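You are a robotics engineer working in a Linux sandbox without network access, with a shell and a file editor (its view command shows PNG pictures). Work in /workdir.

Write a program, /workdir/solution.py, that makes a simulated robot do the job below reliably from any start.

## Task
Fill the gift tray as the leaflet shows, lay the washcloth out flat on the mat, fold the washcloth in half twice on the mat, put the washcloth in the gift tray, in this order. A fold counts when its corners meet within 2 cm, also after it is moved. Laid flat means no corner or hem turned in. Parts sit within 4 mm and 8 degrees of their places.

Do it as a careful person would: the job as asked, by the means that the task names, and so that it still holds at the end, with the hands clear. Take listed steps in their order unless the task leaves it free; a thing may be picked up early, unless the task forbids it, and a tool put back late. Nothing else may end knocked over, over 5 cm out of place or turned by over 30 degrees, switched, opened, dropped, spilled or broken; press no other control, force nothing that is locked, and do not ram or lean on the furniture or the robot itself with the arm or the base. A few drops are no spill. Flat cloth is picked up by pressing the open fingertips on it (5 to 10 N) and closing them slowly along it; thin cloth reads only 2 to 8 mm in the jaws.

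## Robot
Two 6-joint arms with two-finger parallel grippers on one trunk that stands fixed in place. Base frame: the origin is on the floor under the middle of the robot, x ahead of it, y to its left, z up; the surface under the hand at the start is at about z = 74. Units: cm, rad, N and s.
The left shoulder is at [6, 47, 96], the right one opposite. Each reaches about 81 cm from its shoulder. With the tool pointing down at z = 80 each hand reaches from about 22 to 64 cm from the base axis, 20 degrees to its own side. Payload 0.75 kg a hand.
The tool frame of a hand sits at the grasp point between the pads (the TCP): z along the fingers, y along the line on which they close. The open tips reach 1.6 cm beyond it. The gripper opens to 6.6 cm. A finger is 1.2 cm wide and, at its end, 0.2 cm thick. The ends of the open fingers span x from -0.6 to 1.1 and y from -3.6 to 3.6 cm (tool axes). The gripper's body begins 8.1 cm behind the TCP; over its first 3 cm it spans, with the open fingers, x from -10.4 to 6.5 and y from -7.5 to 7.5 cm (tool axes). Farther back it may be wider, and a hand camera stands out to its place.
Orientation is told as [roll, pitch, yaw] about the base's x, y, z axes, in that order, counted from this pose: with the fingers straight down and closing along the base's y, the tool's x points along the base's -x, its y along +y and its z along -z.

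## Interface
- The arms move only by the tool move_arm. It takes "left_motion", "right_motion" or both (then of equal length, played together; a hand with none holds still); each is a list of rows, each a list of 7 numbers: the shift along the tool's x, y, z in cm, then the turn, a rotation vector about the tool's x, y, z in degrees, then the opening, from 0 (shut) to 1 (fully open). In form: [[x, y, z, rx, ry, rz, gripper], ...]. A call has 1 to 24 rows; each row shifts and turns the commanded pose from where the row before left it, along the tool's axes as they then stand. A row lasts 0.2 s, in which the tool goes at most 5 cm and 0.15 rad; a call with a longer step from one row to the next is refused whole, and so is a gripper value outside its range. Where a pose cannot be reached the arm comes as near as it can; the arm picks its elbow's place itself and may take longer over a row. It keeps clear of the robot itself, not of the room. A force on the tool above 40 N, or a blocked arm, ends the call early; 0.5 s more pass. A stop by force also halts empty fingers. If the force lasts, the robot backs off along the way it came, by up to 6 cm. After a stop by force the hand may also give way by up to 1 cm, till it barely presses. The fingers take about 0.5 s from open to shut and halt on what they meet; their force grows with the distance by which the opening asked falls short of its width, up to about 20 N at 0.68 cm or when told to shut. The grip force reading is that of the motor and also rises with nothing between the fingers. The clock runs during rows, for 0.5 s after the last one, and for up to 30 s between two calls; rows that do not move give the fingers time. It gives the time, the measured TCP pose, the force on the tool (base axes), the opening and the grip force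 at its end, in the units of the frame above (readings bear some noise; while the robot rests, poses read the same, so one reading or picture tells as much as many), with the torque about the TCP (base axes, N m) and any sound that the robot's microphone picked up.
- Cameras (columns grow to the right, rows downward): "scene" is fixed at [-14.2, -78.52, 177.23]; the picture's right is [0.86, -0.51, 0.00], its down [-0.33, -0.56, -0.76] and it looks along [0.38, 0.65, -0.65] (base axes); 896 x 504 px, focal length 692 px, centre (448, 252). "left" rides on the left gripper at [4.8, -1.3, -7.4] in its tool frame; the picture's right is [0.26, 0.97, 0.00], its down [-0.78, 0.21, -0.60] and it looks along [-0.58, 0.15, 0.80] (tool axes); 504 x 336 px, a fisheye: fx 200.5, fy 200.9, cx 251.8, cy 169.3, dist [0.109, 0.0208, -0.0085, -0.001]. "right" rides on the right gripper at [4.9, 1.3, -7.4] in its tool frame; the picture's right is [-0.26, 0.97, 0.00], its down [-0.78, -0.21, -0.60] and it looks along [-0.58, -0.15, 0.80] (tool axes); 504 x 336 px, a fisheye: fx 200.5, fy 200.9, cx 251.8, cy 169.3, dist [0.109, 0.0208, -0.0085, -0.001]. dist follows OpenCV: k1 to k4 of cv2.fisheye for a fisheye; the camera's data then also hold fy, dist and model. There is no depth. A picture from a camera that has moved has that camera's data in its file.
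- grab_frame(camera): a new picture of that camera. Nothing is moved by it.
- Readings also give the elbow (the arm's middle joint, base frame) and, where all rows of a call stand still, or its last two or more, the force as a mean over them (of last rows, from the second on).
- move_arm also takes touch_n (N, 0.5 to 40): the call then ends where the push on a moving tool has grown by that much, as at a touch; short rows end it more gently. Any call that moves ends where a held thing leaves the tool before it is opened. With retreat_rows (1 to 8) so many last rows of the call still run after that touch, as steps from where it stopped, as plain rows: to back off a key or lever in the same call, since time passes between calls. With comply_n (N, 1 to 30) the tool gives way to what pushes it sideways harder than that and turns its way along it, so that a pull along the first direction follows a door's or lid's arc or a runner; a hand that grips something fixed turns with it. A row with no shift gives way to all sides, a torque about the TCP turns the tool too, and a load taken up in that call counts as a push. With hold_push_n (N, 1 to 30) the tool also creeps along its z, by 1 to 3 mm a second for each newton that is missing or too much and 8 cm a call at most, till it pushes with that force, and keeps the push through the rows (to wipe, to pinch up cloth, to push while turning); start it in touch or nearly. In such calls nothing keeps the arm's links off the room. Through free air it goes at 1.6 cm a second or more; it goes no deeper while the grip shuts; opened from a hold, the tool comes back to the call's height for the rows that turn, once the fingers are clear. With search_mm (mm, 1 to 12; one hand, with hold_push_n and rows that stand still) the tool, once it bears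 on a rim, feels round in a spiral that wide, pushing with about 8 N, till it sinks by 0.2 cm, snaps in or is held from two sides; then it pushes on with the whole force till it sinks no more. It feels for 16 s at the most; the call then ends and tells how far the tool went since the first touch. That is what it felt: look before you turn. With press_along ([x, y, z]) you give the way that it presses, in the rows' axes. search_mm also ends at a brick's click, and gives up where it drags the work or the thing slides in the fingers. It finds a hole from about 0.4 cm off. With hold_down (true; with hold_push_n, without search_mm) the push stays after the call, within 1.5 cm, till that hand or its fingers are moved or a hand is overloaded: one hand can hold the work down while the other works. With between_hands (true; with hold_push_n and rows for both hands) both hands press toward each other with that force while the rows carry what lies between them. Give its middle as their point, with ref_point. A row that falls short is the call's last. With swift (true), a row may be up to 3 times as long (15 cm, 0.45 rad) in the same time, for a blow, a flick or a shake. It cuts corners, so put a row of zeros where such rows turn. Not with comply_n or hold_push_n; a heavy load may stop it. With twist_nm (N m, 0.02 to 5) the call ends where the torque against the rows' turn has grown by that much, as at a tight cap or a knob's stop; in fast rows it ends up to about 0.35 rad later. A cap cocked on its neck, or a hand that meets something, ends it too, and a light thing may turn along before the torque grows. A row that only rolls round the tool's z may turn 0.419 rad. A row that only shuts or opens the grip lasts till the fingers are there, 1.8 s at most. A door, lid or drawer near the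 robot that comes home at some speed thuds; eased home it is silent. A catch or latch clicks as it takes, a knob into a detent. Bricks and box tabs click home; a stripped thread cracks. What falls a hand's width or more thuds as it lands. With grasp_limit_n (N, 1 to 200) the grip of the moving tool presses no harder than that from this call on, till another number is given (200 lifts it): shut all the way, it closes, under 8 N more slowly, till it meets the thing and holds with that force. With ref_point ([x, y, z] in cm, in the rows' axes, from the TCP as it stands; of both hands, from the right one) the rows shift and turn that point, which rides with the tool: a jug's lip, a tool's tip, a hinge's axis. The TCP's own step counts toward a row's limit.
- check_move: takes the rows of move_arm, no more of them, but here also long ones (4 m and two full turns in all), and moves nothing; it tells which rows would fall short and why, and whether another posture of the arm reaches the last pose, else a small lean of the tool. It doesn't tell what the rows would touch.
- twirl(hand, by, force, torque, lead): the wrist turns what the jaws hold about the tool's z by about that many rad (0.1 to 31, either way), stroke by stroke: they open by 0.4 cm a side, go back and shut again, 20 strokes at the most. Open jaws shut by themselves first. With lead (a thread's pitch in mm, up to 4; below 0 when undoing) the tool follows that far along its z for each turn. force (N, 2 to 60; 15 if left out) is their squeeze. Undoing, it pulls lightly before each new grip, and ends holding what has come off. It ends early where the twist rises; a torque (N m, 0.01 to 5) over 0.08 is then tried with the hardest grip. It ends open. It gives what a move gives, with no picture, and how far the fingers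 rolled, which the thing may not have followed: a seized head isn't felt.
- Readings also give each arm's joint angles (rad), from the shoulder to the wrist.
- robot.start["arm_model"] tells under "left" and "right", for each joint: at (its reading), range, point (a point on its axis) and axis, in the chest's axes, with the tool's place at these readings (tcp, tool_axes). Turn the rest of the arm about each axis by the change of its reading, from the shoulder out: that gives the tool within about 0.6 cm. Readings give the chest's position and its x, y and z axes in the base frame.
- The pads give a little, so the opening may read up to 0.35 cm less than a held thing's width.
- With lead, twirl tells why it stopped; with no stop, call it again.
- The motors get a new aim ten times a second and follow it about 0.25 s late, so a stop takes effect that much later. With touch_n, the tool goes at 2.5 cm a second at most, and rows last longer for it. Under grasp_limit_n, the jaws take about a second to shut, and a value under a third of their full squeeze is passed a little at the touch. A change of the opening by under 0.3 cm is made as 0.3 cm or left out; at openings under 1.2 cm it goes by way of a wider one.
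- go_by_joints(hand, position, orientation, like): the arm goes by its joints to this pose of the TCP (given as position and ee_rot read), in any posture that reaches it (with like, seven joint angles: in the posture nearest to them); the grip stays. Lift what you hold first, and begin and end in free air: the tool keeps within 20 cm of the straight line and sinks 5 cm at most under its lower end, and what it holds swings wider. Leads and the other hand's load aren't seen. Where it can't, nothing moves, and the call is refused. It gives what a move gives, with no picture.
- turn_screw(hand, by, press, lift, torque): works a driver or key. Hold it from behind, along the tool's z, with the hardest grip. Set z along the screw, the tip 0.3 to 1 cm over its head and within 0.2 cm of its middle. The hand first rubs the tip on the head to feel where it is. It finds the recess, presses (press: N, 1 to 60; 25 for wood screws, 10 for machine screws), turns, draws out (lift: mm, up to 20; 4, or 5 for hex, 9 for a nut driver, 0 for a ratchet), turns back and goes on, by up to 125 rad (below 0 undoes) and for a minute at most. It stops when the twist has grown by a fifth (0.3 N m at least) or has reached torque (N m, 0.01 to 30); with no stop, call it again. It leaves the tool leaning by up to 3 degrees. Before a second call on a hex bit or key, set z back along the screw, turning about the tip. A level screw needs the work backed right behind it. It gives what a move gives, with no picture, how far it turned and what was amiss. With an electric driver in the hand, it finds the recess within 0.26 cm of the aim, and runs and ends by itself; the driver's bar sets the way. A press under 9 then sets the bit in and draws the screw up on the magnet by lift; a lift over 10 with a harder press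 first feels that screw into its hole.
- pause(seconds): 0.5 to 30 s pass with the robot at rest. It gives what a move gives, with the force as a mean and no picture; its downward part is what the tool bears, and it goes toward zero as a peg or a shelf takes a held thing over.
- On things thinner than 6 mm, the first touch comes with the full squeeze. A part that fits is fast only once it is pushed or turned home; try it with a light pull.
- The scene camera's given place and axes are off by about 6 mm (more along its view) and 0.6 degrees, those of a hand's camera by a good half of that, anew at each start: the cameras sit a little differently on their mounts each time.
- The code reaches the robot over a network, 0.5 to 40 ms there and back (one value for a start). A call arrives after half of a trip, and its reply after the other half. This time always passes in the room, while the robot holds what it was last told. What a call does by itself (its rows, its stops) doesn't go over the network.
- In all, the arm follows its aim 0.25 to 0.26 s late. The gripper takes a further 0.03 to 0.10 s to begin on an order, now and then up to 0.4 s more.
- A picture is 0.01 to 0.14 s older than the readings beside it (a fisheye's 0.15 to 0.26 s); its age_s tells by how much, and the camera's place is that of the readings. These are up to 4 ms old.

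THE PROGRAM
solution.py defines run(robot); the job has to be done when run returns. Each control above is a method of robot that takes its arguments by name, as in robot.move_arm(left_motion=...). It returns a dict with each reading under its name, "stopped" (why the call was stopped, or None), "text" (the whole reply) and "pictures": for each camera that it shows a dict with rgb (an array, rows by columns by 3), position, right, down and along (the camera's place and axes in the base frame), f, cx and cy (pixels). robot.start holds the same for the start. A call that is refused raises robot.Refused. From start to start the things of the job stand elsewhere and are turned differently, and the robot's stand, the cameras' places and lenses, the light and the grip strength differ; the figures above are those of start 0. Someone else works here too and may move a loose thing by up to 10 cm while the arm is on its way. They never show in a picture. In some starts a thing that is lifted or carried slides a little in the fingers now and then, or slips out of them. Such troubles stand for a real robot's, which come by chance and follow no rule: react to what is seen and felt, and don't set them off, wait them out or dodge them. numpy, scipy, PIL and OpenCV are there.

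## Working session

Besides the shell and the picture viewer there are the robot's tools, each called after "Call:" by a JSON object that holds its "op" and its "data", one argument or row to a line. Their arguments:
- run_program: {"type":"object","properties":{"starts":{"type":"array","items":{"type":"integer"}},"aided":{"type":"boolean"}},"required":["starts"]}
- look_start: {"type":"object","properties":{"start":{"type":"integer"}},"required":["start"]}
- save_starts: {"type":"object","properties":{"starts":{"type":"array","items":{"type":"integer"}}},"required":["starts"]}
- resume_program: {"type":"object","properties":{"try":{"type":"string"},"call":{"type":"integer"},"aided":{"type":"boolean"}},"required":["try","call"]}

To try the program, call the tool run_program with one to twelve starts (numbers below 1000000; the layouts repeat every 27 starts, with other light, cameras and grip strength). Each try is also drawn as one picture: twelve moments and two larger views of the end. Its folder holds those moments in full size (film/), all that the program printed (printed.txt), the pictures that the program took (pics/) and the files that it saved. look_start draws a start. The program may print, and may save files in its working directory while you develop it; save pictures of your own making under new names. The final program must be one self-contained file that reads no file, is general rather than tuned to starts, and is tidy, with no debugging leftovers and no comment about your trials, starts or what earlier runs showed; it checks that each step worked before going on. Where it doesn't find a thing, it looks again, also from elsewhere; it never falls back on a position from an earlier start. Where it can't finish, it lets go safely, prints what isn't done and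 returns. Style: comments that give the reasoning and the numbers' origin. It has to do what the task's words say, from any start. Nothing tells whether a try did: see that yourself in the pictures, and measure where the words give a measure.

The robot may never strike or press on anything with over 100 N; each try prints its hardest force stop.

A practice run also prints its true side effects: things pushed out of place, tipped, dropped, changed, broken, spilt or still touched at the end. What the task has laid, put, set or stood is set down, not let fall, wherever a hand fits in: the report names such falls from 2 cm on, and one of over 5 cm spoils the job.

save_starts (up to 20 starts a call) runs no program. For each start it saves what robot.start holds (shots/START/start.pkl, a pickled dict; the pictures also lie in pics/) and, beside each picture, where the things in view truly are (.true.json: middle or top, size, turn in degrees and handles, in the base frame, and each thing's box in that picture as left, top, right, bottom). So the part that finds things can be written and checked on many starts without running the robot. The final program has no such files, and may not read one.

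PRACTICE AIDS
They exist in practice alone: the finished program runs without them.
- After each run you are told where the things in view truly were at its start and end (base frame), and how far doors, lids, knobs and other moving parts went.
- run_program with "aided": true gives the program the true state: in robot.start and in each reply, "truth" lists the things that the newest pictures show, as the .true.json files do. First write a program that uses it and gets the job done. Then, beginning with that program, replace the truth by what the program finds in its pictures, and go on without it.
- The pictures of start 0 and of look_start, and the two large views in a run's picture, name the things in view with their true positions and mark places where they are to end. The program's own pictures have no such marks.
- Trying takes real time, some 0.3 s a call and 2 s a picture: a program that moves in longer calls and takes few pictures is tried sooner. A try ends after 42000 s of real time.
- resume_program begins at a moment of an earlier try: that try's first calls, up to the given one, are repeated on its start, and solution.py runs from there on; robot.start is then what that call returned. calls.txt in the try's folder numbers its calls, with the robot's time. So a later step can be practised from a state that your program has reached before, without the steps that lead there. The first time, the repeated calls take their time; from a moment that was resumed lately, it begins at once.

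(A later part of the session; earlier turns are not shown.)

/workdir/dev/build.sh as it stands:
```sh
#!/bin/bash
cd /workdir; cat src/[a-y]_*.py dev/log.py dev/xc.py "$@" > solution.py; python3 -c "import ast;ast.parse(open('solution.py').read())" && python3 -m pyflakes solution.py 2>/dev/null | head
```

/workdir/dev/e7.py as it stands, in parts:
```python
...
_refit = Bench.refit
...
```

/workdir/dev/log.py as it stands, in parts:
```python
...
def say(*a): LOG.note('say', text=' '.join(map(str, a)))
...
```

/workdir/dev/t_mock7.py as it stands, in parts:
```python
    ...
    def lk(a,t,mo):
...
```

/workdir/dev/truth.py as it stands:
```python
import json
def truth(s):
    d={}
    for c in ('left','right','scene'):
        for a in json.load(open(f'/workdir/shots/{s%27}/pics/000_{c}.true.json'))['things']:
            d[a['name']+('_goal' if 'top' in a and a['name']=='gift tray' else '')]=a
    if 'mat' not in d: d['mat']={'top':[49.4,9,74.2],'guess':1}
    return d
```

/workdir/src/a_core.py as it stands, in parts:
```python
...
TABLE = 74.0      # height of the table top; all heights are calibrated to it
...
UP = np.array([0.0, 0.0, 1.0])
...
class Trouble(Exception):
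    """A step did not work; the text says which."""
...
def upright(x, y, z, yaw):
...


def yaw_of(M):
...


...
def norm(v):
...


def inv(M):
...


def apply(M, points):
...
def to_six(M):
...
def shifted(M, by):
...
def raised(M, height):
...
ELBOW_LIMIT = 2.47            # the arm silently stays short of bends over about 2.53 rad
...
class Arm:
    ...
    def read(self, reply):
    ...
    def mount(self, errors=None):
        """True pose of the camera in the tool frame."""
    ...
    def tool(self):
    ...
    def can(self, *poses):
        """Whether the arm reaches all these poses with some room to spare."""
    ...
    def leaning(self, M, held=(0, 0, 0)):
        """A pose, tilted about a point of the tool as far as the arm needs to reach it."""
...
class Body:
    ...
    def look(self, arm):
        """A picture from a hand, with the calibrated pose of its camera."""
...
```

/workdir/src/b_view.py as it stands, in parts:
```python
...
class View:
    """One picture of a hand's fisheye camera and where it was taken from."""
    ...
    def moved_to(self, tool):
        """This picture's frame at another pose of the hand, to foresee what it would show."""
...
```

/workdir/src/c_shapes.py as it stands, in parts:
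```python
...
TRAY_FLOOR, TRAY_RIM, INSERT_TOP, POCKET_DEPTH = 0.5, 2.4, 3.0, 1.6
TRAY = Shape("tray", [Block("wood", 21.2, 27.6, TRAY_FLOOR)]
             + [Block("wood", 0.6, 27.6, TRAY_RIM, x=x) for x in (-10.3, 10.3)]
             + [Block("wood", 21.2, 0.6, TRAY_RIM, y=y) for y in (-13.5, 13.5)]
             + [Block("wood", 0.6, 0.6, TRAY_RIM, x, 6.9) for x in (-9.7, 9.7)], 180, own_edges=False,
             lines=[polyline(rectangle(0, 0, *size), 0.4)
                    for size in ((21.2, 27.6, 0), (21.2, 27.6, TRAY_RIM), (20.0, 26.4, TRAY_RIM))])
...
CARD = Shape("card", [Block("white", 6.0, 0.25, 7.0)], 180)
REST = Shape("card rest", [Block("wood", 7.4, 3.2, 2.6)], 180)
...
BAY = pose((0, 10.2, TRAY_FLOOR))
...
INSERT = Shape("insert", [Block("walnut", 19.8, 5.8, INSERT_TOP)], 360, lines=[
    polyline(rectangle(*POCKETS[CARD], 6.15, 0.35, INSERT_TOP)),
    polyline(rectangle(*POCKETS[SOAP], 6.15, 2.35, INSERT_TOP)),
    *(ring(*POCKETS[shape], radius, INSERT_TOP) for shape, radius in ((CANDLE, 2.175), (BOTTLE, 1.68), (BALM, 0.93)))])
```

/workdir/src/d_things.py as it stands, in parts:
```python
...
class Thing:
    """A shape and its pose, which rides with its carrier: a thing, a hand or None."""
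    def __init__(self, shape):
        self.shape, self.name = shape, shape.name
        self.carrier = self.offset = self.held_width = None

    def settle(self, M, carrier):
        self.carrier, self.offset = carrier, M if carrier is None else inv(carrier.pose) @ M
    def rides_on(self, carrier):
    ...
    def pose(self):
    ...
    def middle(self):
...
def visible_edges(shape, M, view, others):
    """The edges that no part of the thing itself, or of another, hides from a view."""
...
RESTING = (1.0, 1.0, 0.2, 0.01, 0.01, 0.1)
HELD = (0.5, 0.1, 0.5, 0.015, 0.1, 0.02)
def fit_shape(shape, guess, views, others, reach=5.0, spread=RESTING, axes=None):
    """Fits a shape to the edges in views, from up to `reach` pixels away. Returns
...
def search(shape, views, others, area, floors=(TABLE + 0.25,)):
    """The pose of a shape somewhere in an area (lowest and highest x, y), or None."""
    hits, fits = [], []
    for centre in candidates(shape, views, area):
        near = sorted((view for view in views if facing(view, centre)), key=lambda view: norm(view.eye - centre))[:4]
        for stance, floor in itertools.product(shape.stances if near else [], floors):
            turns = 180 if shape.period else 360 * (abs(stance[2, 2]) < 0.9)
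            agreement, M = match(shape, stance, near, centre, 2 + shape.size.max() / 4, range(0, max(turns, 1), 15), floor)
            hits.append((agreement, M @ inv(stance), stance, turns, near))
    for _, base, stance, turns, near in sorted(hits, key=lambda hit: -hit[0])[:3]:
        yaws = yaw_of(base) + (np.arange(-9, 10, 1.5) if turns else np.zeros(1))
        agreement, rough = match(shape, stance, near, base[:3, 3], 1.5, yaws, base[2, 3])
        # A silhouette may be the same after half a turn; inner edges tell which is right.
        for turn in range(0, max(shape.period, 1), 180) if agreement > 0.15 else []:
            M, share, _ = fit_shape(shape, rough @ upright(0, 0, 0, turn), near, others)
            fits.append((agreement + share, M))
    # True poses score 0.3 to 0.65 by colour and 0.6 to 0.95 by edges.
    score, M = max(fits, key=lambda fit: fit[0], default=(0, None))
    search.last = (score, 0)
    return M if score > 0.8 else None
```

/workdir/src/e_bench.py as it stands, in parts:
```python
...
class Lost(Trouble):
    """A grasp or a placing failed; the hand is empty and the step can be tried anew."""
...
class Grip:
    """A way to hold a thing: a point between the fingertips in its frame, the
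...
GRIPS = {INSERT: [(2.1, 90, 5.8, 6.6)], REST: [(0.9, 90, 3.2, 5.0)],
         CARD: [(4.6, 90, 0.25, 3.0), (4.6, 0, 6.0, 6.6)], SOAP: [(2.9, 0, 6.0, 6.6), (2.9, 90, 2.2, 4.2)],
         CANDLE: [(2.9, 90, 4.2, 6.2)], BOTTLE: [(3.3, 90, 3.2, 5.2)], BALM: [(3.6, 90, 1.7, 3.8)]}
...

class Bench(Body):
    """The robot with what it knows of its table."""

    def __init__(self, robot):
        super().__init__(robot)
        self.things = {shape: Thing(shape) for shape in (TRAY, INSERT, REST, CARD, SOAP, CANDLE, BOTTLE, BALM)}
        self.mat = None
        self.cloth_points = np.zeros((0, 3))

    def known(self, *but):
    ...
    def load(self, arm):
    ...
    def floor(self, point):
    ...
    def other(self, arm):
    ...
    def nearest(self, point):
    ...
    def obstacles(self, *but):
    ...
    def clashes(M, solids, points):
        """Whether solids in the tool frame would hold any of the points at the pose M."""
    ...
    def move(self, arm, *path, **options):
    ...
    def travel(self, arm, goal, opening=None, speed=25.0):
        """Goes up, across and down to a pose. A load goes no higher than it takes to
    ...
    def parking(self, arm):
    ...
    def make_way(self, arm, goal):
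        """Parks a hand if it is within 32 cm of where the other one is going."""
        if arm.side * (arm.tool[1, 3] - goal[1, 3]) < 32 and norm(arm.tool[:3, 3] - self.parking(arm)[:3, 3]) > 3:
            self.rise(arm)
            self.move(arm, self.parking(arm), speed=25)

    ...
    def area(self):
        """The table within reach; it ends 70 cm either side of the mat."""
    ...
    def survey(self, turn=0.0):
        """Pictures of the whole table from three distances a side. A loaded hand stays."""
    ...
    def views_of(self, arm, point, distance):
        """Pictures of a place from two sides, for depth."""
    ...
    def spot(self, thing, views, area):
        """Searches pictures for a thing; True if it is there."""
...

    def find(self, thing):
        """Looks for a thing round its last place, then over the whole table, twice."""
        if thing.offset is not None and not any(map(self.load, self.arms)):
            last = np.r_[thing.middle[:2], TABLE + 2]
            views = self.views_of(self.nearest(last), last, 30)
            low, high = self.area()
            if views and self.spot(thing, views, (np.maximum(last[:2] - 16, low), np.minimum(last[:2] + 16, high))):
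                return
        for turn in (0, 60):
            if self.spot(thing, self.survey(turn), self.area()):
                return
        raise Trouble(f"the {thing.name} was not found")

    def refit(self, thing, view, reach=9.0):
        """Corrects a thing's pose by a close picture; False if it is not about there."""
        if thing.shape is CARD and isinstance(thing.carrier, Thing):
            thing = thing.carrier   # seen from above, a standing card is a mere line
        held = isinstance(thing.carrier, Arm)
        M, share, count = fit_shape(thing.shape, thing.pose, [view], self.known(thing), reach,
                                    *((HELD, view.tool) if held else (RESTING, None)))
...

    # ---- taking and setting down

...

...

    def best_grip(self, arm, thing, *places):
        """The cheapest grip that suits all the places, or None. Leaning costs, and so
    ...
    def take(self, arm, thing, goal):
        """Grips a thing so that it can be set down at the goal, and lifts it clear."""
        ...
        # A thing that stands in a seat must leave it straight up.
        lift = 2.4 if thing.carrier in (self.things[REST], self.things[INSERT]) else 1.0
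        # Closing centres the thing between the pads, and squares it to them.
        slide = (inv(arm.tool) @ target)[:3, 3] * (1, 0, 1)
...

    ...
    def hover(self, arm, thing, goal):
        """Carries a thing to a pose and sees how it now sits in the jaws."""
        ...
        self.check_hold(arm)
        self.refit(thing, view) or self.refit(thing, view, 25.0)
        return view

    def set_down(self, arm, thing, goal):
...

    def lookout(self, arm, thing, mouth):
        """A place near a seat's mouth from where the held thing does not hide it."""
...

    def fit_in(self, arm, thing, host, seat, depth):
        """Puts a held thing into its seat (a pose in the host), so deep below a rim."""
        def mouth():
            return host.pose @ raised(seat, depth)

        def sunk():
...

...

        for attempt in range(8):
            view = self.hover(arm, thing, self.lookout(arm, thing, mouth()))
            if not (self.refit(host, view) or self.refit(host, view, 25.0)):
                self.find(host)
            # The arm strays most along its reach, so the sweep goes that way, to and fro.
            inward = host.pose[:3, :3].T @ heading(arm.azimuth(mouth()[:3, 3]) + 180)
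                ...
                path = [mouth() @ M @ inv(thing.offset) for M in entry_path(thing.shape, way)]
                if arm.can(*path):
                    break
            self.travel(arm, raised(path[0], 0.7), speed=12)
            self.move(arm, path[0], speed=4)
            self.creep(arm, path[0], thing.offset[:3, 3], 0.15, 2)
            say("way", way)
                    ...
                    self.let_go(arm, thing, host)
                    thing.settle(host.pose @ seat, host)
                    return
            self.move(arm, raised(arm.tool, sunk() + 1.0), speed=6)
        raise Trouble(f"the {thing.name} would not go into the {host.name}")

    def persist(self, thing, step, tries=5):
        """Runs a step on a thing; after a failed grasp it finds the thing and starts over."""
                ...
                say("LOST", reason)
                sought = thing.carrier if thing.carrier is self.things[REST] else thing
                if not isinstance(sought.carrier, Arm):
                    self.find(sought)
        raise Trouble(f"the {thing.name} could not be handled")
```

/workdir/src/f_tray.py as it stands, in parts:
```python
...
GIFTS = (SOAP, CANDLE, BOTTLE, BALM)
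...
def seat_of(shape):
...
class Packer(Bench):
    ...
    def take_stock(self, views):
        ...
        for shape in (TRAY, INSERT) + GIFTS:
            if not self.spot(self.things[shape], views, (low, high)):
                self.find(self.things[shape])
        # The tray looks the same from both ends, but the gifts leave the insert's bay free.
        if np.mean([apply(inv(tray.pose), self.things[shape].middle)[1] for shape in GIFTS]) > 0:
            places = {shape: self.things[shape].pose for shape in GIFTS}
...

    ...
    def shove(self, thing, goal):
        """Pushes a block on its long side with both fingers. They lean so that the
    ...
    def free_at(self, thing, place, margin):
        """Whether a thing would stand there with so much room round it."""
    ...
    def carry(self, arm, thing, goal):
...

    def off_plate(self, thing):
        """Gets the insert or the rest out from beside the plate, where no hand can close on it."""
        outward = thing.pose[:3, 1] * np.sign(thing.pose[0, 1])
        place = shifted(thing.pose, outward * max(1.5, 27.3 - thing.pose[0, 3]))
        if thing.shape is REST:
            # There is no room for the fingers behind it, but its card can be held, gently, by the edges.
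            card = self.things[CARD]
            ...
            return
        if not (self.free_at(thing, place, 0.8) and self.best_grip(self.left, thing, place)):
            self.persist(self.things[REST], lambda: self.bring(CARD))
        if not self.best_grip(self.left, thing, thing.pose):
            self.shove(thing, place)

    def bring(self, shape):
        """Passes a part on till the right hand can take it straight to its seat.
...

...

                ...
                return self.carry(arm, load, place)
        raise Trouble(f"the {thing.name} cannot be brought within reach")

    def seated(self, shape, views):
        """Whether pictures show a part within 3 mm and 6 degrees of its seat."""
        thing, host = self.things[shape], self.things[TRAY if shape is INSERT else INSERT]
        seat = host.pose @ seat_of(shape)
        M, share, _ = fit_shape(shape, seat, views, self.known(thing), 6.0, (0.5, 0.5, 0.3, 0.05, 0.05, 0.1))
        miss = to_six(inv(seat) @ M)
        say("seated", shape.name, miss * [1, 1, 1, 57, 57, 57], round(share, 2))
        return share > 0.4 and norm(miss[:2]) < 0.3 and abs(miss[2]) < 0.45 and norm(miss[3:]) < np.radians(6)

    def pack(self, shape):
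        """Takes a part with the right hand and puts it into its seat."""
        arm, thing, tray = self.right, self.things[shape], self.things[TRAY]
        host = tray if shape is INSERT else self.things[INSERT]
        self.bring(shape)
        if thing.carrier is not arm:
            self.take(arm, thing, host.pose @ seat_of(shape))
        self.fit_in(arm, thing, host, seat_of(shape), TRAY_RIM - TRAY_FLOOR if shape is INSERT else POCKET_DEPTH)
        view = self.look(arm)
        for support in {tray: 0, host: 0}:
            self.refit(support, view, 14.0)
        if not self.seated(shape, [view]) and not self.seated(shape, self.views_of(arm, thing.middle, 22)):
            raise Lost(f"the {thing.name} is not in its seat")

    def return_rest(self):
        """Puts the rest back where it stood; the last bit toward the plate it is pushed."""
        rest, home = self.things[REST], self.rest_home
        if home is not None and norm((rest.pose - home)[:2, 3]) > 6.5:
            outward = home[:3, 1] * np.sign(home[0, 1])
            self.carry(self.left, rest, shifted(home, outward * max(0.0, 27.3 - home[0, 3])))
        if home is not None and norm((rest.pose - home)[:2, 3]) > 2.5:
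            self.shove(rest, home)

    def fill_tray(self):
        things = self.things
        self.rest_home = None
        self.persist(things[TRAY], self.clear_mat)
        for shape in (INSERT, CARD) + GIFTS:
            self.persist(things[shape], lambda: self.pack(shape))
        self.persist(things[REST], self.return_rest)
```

```bash
cd /workdir && python3 - <<'E'
p='src/e_bench.py'; s=open(p).read()
def sub(a,b):
    global s
    assert s.count(a)==1,(s.count(a),a)
    s=s.replace(a,b)
sub('''        """Parks a hand if it is within 32 cm of where the other one is going."""
        if arm.side * (arm.tool[1, 3] - goal[1, 3]) < 32 and norm(arm.tool[:3, 3] - self.parking(arm)[:3, 3]) > 3:
''','''        """Parks an empty hand if it is within 32 cm of where the other one is going."""
        near = arm.side * (arm.tool[1, 3] - goal[1, 3]) < 32
        if near and not self.load(arm) and norm(arm.tool[:3, 3] - self.parking(arm)[:3, 3]) > 3:
''')
a=s.index("    def find(self, thing):"); b=s.index("    # ---- taking and setting down")
s=s[:a]+'''    def find(self, thing, places=()):
        """Looks for a thing round its last place, or closely at other likely places,
        and then over the whole table, twice."""
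        low, high = self.area()
        spots = [] if thing.offset is None else [(thing.middle, 30), (thing.middle, 19)]
        for place, distance in spots + [(place, 19) for place in places]:
            place = np.r_[place[:2], TABLE + 2]
            arm = self.nearest(place)
            if self.load(arm):   # the other hand looks across, from well away
                arm, distance = self.other(arm), distance + 22
            views = self.views_of(arm, place, distance)
            if views and self.spot(thing, views, (np.maximum(place[:2] - 16, low), np.minimum(place[:2] + 16, high))):
                return
        for turn in (0, 60):
            if self.spot(thing, self.survey(turn), (low, high)):
                return
        raise Trouble(f"the {thing.name} was not found")

    def refit(self, thing, view):
        """Corrects a thing's pose by a close picture; False if it is not about there."""
        if thing.shape is CARD and isinstance(thing.carrier, Thing):
            thing = thing.carrier   # seen from above, a standing card is a mere line
        held = isinstance(thing.carrier, Arm)
        spread, axes = (HELD, view.tool) if held else (RESTING, None)
        reaches = (5.0, 11.0, 25.0)
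        if thing.shape is TRAY:
            # From close by its pale, parallel edges are mistaken for one another, and
            # the pictures that found it are better. This one only confirms them.
            spread, reaches = np.array(RESTING) / 25, (3.5,)
        fits = []
        while len(fits) < len(reaches) and not any(fit[1] > 0.75 for fit in fits):
            fits.append(fit_shape(thing.shape, thing.pose, [view], self.known(thing), reaches[len(fits)], spread, axes))
        M, share, count = max(fits, key=lambda fit: fit[1])
        say("refit", thing.name, "held" * held, to_six(inv(thing.pose) @ M) * [1, 1, 1, 57, 57, 57], round(share, 2), count)
        if share < LEAST_SHARE.get(thing.shape, 0.45) or count < 20:
            return False
        if thing.shape is INSERT and thing.seated:
            # The insert is a close fit in the tray and far easier to see, so it places both.
            tray = M @ inv(BAY)
            thing.carrier.settle(upright(*tray[:2, 3], M[2, 3] - TRAY_FLOOR, yaw_of(tray)), None)
        else:
            thing.settle(M, thing.carrier)
        return True

'''+s[b:]
sub('''class Bench(Body):''','''# The share of a thing's edge points that a true fit has at least, where it is not 0.45.
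LEAST_SHARE = {TRAY: 0.3, CARD: 0.3, INSERT: 0.55}


class Bench(Body):''')
sub("else 1.0\n        # Closing centres","else 1.5\n        # Closing centres")
sub("        self.refit(thing, view) or self.refit(thing, view, 25.0)\n","        self.refit(thing, view)\n")
a=s.index("    def lookout("); b=s.index("        def mouth():")
s=s[:a]+'''    def lookout(self, arm, thing, host, mouth):
        """A place near a seat's mouth from where the held thing leaves edges of the
        host in view, both lengthwise and across. Near and low places are preferred."""
        solids, points = self.solids(arm, arm.width, 0.6), self.obstacles(thing)
        stand_in, choices = Thing(thing.shape), [(0.0, (0, 0, 7))]
        for offset in itertools.product((0, -5, 5), (4, -4, 10), (2.5, 7)):
            stand_in.settle(mouth @ pose(offset), None)
            M = stand_in.pose @ inv(thing.offset)
            if arm.can(M) and not self.clashes(M, solids, points):
                edges = visible_edges(host.shape, host.pose, arm.view.moved_to(M), self.known(host, thing) + [stand_in])
                shown = min(45, *np.abs(edges[:, 3:5]).sum(0))
                choices.append((shown - norm(offset) / 2 - 2 * offset[2], offset))
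        return mouth @ pose(max(choices)[1])

    def fit_in(self, arm, thing, host, seat, depth, tries):
        """Puts a held thing into its seat (a pose in the host), so deep below a rim.
        False if it would not go in; it is then still held."""
'''+s[b:]
sub('''        for attempt in range(8):
            view = self.hover(arm, thing, self.lookout(arm, thing, mouth()))
            if not (self.refit(host, view) or self.refit(host, view, 25.0)):
                self.find(host)
''','''        for attempt in range(tries):
            view = self.hover(arm, thing, self.lookout(arm, thing, host, mouth()))
            if not self.refit(host, view):
                self.find(self.things[TRAY])
                self.refit(host, self.hover(arm, thing, self.lookout(arm, thing, host, mouth())))
''')
sub('''                if arm.can(*path):
                    break
            self.travel(arm, raised(path[0], 0.7)''','''                if arm.can(*path):
                    break
            else:
                return False
            self.travel(arm, raised(path[0], 0.7)''')
sub('''                    thing.settle(host.pose @ seat, host)
                    return
            self.move(arm, raised(arm.tool, sunk() + 1.0), speed=6)
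        raise Trouble(f"the {thing.name} would not go into the {host.name}")
''','''                    thing.settle(host.pose @ seat, host)
                    return True
            self.move(arm, arm.leaning(raised(arm.tool, sunk() + 1.2)), speed=6)
        return False
''')
open(p,'w').write(s)

p='src/d_things.py'; s=open(p).read()
sub("        self.carrier = self.offset = self.held_width = None\n","        self.carrier = self.offset = self.held_width = None\n        self.seated = False\n")
sub('''            hits.append((agreement, M @ inv(stance), stance, turns, near))
''','''            hits.append((agreement, M @ inv(stance), stance, turns, near))
            if shape is TRAY:   # nearly square, so a quarter turn may score better by chance
                hits.append((agreement, M @ upright(0, 0, 0, 90), stance, turns, near))
''')
sub("[:3]:\n        yaws = yaw_of(base)","[:4]:\n        yaws = yaw_of(base)")
open(p,'w').write(s)

p='src/f_tray.py'; s=open(p).read()
sub('''            if not self.spot(self.things[shape], views, (low, high)):
                self.find(self.things[shape])
''','''            if not self.spot(self.things[shape], views, (low, high)):
                # From afar a bright picture may wash a gift out against the tray's floor.
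                self.find(self.things[shape], apply(tray.pose, [(0, -5, 0), (0, 5, 0)]) if shape in GIFTS else ())
''')
sub('''        place = shifted(thing.pose, outward * max(1.5, 27.3 - thing.pose[0, 3]))
        if thing.shape is REST:
''','''        place = self.within_reach(thing, shifted(thing.pose, outward * 1.5), outward)
        if thing.shape is REST:
''')
sub('''        if not (self.free_at(thing, place, 0.8) and self.best_grip(self.left, thing, place)):
            self.persist(self.things[REST], lambda: self.bring(CARD))
        if not self.best_grip(self.left, thing, thing.pose):
            self.shove(thing, place)
''','''        grip = self.best_grip(self.left, thing, place)
        if not (self.free_at(thing, place, 0.8) and grip and grip.cost < 2.5):
            self.persist(self.things[REST], lambda: self.bring(CARD))
        if not self.best_grip(self.left, thing, thing.pose):
            self.shove(thing, place)
''')
sub('''    def off_plate(self, thing):''','''    def within_reach(self, thing, place, outward):
        """Moves a place away from the robot till the left hand could grip a thing
        there from above, and a little more, since a pushed thing falls short."""
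        grip = Grip(UP * GRIPS[thing.shape][0][0], 90, 0, 0).tool
        for step in np.arange(0, 12, 0.5):
            M = shifted(place, outward * (step - 0.8))
            if any(self.left.can(M @ upright(0, 0, 0, turn) @ grip) for turn in (0, 180)):
                break
        return shifted(place, outward * step)

    def off_plate(self, thing):''')
sub('''        raise Trouble(f"the {thing.name} cannot be brought within reach")''','''        raise Lost(f"the {thing.name} cannot be brought within reach")''')
a=s.index("    def seated("); b=s.index("    def return_rest(")
s=s[:a]+'''    def seated(self, shape, views):
        """Whether pictures show a part level, down in its seat and within 3 mm of its middle.
        The insert may have drawn the tray along; there is no other place within 1.2 cm
        where it could lie on the tray's floor."""
        thing, host = self.things[shape], self.things[TRAY if shape is INSERT else INSERT]
        seat = host.pose @ seat_of(shape)
        M, share, _ = max((fit_shape(shape, seat, views, self.known(thing), reach, (0.5, 0.5, 0.3, 0.03, 0.03, 0.1))
                           for reach in (5.0, 12.0)), key=lambda fit: fit[1])
        miss = to_six(inv(seat) @ M)
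        say("seated", shape.name, miss * [1, 1, 1, 57, 57, 57], round(share, 2))
        return (share > LEAST_SHARE.get(shape, 0.4) and norm(miss[:2]) < (1.2 if shape is INSERT else 0.3)
                and abs(miss[2]) < 0.45 and norm(miss[3:]) < np.radians(6))

    def pack(self, shape):
        """Takes a part with the right hand and puts it into its seat."""
        arm, thing, tray = self.right, self.things[shape], self.things[TRAY]
        host = tray if shape is INSERT else self.things[INSERT]
        self.bring(shape)
        if thing.carrier is not arm:
            if shape is INSERT:
                self.find(tray)   # once it is held, the insert hides most of the tray
            self.origin = thing.pose
            self.take(arm, thing, host.pose @ seat_of(shape))
        depth, tries = (TRAY_RIM - TRAY_FLOOR, 2) if shape is INSERT else (POCKET_DEPTH, 8 if shape is CARD else 4)
        if not self.fit_in(arm, thing, host, seat_of(shape), depth, tries):
            if shape is not CARD:   # the card cannot stand by itself
                self.set_down(arm, thing, self.origin)
            raise Lost(f"the {thing.name} would not go into the {host.name}")
        views = [self.look(arm)]
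        for again in (False, True):
            if again:
                views = self.views_of(arm, thing.middle, 22)
            if host is not tray and views:
                self.refit(host, views[0])
            thing.seated = bool(views) and self.seated(shape, views)
            if thing.seated:
                self.refit(self.things[INSERT], views[0])
                return
        raise Lost(f"the {thing.name} is not in its seat")

'''+s[b:]
sub('''            self.carry(self.left, rest, shifted(home, outward * max(0.0, 27.3 - home[0, 3])))''','''            self.carry(self.left, rest, self.within_reach(rest, home, outward))''')
sub("        self.rest_home = None\n","        self.rest_home = self.origin = None\n")
open(p,'w').write(s)
p='dev/e7.py'; s=open(p).read()
s=s.replace("def refit(self, thing, view, reach=9.0):\n    ok = _refit(self, thing, view, reach)","def refit(self, thing, view):\n    ok = _refit(self, thing, view)")
open(p,'w').write(s)
E
cat dev/t_mock7.py
```

```text
import sys,os,time; sys.path.insert(0,'/workdir/dev'); sys.path.insert(0,'/workdir'); os.chdir('/tmp')
import solution as S, numpy as np, traceback
from mock import Mock
from truth import truth
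N=[int(a) for a in sys.argv[1:]] or range(27)
for n in N:
    m=Mock(S,n); S.LOG=S.Logged(m); S.G=np.eye(4); p=S.Packer(S.LOG); p.mat=S.upright(*S.LOG.truth['mat']['top'],0)
    for a in p.arms: a.lag={1:np.zeros(6),-1:np.zeros(6)}; a.lose_aim()
    T=p.things; missing=[sh.name for sh in T if S.TN[sh.name] not in S.LOG.truth]
    if missing: print(n,'missing',missing); continue
    for sh in (S.TRAY,S.INSERT,S.REST): T[sh].settle(S.tpose(sh.name),None)
    for sh in S.GIFTS: T[sh].settle(S.tpose(sh.name),T[S.TRAY])
    T[S.CARD].settle(S.tpose('card'),T[S.REST])
    w=S.LOG.truth.get('washcloth')
    if w: 
        import cv2
        hull=np.float32(w['corners'])[:,:2].copy(); g=S.level_grid((19,-70),(70,70),1.0,0).reshape(-1,3)
        g=g[[cv2.pointPolygonTest(hull,(float(x),float(y)),False)>0 for x,y,_ in g]]; p.cloth_points=np.vstack([g+[0,0,z] for z in (74.5,76,77.5)])
    p.look=lambda a:None; p.refit=lambda *a:True; p.find=lambda *a:None; p.seated=lambda *a:True
    ev=[]
    close=p.close_on
    def co(arm,thing,g,limit=200):
        m.held[arm.name]=g.width-0.05
        ev.append(f'{arm.name[0]}:{thing.name[:6]}'+(f'/{g.cost:.1f}' if g.cost>0.4 else '')); return close(arm,thing,g,limit)
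    p.close_on=co
    sd=p.set_down; p.set_down=lambda a,t,g:(ev.append(f'>{g[0,3]:.0f},{g[1,3]:.0f},{S.yaw_of(g):.0f}'),sd(a,t,g))
    po=p.shove; p.shove=lambda i,g:(ev.append(f'push {i.pose[0,3]:.1f}>{g[0,3]:.1f}'),po(i,g))
    lo=p.lookout
    def lk(a,t,mo):
        r=lo(a,t,mo); o=(S.inv(mo)@r)[:3,3]; ev.append(f'({o[1]:.0f}{"h" if o[2]>3 else ""})'); return r
    p.lookout=lk
    ev.append('shift '+str(p.tray_shift()[:2])); t0=time.process_time()
    try: p.fill_tray()
    except Exception as e: ev.append('EXC '+(repr(e) if isinstance(e,S.Trouble) else traceback.format_exc()[-600:]))
    print(n,' '.join(ev),'t',round(m.t),'cpu',round(time.process_time()-t0),[e[1]['text'] for e in S.LOG.log if e[0]=='note' and 'LOST' in e[1].get('text','')][:2],flush=True)
```

```bash
cd /workdir && python3 - <<'E'
p='src/e_bench.py'; s=open(p).read()
a="""                sought = thing.carrier if thing.carrier is self.things[REST] else thing
                if not isinstance(sought.carrier, Arm):
                    self.find(sought)
"""
assert a in s
s=s.replace(a,"""                # It may have been moved along with what it stands in.
                tray, rest = self.things[TRAY], self.things[REST]
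                if thing.rides_on(tray):
                    self.find(tray)
                sought = rest if thing.rides_on(rest) else thing
                if not isinstance(sought.carrier, Arm):
                    self.find(sought)
""")
open(p,'w').write(s)
p='dev/t_mock7.py'; s=open(p).read()
s=s.replace("p.look=lambda a:None;","""
    def look(a):
        a.view=S.View(m.start['pictures'][a.name],a.tool@a.mount(),a); return a.view
    p.look=look;""")
s=s.replace("    \n    def look","    def look")
s=s.replace("""    def lk(a,t,mo):
        r=lo(a,t,mo); o=(S.inv(mo)@r)[:3,3]; ev.append(f'({o[1]:.0f}{"h" if o[2]>3 else ""})'); return r""","""    def lk(a,t,h,mo):
        r=lo(a,t,h,mo); o=(S.inv(mo)@r)[:3,3]; ev.append(f'({o[0]:.0f},{o[1]:.0f}{"h" if o[2]>3 else ""})'); return r""")
open(p,'w').write(s)
E
dev/build.sh dev/e7.py && (python3 dev/t_mock7.py 0 1 2 3 4 5 6 7 8 9 10 11 12 > /tmp/m1.txt 2>&1 & python3 dev/t_mock7.py 13 14 15 16 17 18 19 20 21 22 23 24 25 26 > /tmp/m2.txt 2>&1; wait; cat /tmp/m1.txt /tmp/m2.txt | cut -c1-330)
```

```text
0 shift [ 0. -5.] r:tray l:card r >30,0,-108 push 23.1>31.6 l:insert/0.6 >42,0,-87 r:insert/0.6 (-5,10h) r:card (-0,-4) r:soap (0,10) r:candle (-5,-4) r:bottle (0,4) r:lip ba (0,4) l:card r >32,41,-108 t 178 cpu 10 []
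1 shift [0. 0.] l:insert >30,0,-89 r:insert (5,-4) l:card r >30,0,-63 r:card (-0,-4) r:soap (-0,10) r:candle (-5,-4) r:bottle (0,4) r:lip ba (0,4) l:card r >38,22,-63 t 156 cpu 4 []
2 shift [0. 0.] push 23.2>30.2 l:insert >30,0,91 r:insert (0,-4) l:card r >30,0,-93 r:card/0.4 (0,4) r:soap (0,10) r:candle (0,4) r:bottle (5,4) r:lip ba (5,4) l:card r >39,42,-93 t 168 cpu 4 []
3 shift [  0. -10.] r:tray push 25.4>27.4 l:insert/2.1 >30,0,-117 r:insert (5,-4) l:card r >30,0,-125 r:card (0,-4) r:soap (0,10) r:candle (-5,-4) r:bottle (0,4) r:lip ba (0,4) l:card r >35,34,-125 t 179 cpu 6 []
4 shift [-8. -2.] r:tray l:insert >30,0,-84 r:insert (5,-4) l:card r >30,0,-57 r:card (0,-4) r:soap (0,10) r:candle (-5,-4) r:bottle (-0,4) r:lip ba (-0,4) l:card r >44,38,-57 t 173 cpu 5 []
5 shift [ 0. -9.] r:tray l:insert >30,0,-87 r:insert (5,-4) l:card r >30,0,-63 r:card (0,-4) r:soap (0,-4) r:candle (0,4) r:bottle (5,4) r:lip ba (5,4) l:card r >34,40,-63 t 176 cpu 4 []
6 shift [ 3. -4.] r:tray l:insert >30,0,-64 r:insert (0,-4) l:card/11.0 l:card r >30,0,-70 r:card (0,4) r:soap (-0,-4) r:candle (-0,4) r:bottle (5,4) r:lip ba (5,4) l:card r >27,30,-100 push 27.3>21.9 t 183 cpu 4 []
7 shift [  0. -12.] r:tray push 24.0>27.5 l:insert >30,0,-54 r:insert (-0,-4) l:card r >30,0,-81 r:card (0,4) r:soap (-0,-4) r:candle (0,4) r:bottle (5,4) r:lip ba (5,4) l:card r >36,16,-111 t 169 cpu 4 []
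8 shift [  0. -13.] r:tray l:insert >30,0,118 r:insert (0,-4) l:card r >30,0,-90 r:card (0,4) r:soap (-0,-4) r:candle (0,4) r:bottle (5,4) r:lip ba (-0,-4) l:card r >32,29,-120 t 164 cpu 4 []
9 shift [  0. -11.] r:tray l:insert >30,0,105 r:insert (5,-4) l:card r >30,0,-110 r:card (0,-4) r:soap (0,-4) r:candle (-5,-4) r:bottle (0,4) r:lip ba (0,4) l:card r >38,29,-110 t 167 cpu 5 []
10 shift [ 0. -6.] r:tray push 25.6>27.1 l:insert >30,0,-87 r:insert (5,-4) l:card r >30,0,-78 r:card (0,-4) r:soap (0,10) r:candle (0,4) r:bottle (5,4) r:lip ba (5,4) l:card r >36,34,-78 t 178 cpu 4 []
11 shift [  4. -13.] r:tray push 22.9>27.4 l:insert >30,0,-92 r:insert (-0,-4) l:card r >30,0,-74 r:card (0,4) r:soap (0,-4) r:candle/0.5 (0,4) r:bottle (5,4) r:lip ba (5,4) l:card r >36,22,-104 t 169 cpu 4 []
12 shift [-8. -7.] r:tray l:insert >30,0,-79 r:insert (5,-4) l:card r >30,0,-118 r:card (0,-4) r:soap (-0,4h) r:candle (-5,-4) r:bottle (-0,4) r:lip ba (0,4) l:card r >48,24,-118 t 169 cpu 4 []
13 shift [-4. -3.] r:tray l:insert/1.1 >30,0,-86 r:insert (5,-4) l:card r >30,0,-118 r:card (0,-4) r:soap (0,10) r:candle (0,4) r:bottle (5,4) r:lip ba (0,-4) l:card r >46,46,-118 t 174 cpu 5 []
14 shift [ 0. -8.] r:tray l:insert >30,0,78 r:insert (-0,-4) l:card r/0.6 >30,0,-71 r:card (-0,4) r:soap (0,10) r:candle (-0,4) r:bottle (5,4) r:lip ba (5,4) l:card r >32,42,-71 push 31.9>29.5 t 181 cpu 5 []
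15 shift [  0. -10.] r:tray push 24.6>29.1 l:insert >30,0,-90 r:insert (5,-4) l:card r >30,0,-85 r:card (-0,-4) r:soap (-5,10) r:candle (-0,4) r:bottle (5,4) r:lip ba (5,4) l:card r >36,37,-85 t 178 cpu 4 []
16 missing ['card rest']
17 shift [ 0. -9.] r:tray l:card r >30,0,-81 push 24.7>29.2 l:insert/0.6 >42,0,-98 r:insert/0.7 (-5,10h) r:card (-0,-4) r:soap (0,10) r:candle (0,4) r:bottle (5,4) r:lip ba (5,-4) l:card r >34,35,-81 t 174 cpu 9 []
18 shift [0. 0.] push 24.6>29.0 l:insert >30,0,-81 r:insert/0.6 (5,-4) l:card r >30,0,-62 r:card (0,-4) r:soap (-0,-4) r:candle (-5,-4) r:bottle/1.6 (0,-4) r:lip ba/2.5 (-5,4) l:card r >38,42,-62 t 169 cpu 5 []
19 shift [  0. -11.] r:tray push 24.8>27.3 l:insert >30,0,-88 r:insert (5,-4) r:card/4.2 (0,4) r:soap (0,10) r:candle (-5,-4) r:bottle (0,4) r:lip ba (0,4) t 157 cpu 4 []
20 shift [0. 0.] l:card r >30,0,-100 push 23.4>27.4 l:insert/0.6 >42,0,-97 r:insert/0.6 (-5,10h) r:card (0,-4) r:soap (-0,-4) r:candle (-5,-4) r:bottle (0,4) r:lip ba (0,4) l:card r >33,27,-100 t 167 cpu 6 []
21 shift [0. 0.] l:insert >30,0,88 r:insert (-0,-4) l:card r >30,0,-61 r:card (0,4) r:soap (0,-4) r:candle (0,4) r:bottle (5,4) r:lip ba (5,4) l:card r >34,34,-61 t 152 cpu 4 []
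22 shift [ 0. -1.] push 24.1>27.6 l:insert >30,0,-98 r:insert (5,-4) l:card r >30,0,-99 r:card (0,-4) r:soap (-0,-4) r:candle (-5,-4) r:bottle (0,4) r:lip ba (0,4) l:card r >38,30,-99 t 163 cpu 5 []
23 shift [ 0. -4.] r:tray l:insert >30,0,89 r:insert (0,-4) l:card r/2.1 >30,0,5 r:card (0,4) r:soap (0,-4) r:candle (-5,-4) r:bottle (-0,4) r:lip ba (5,4) l:card r >31,52,-55 push 31.5>27.8 t 187 cpu 5 []
24 shift [-2. -1.] r:tray l:insert/3.7 >30,0,-85 r:insert (0,-4) l:card r >30,0,-83 r:card (0,4) r:soap (0,-4) r:candle (0,4) r:bottle (5,4) r:lip ba (-0,10) l:card r >40,39,-83 t 176 cpu 9 []
25 shift [  0. -16.] r:tray push 25.2>27.7 l:insert >30,0,-83 r:insert (5,-4) l:card r >30,0,-79 r:card (0,-4) r:soap (0,10) r:candle/0.6 (-5,-4) r:bottle (-0,4) r:lip ba (-0,4) l:card r >38,29,-79 t 178 cpu 5 []
26 shift [0. 0.] l:insert >30,0,-89 r:insert (5,-4) l:card r >30,0,-105 r:card (-0,-4) r:soap (0,-4) r:candle (-5,-4) r:bottle (0,-4) r:lip ba (0,-4) l:card r >45,35,-105 t 156 cpu 4 []
```

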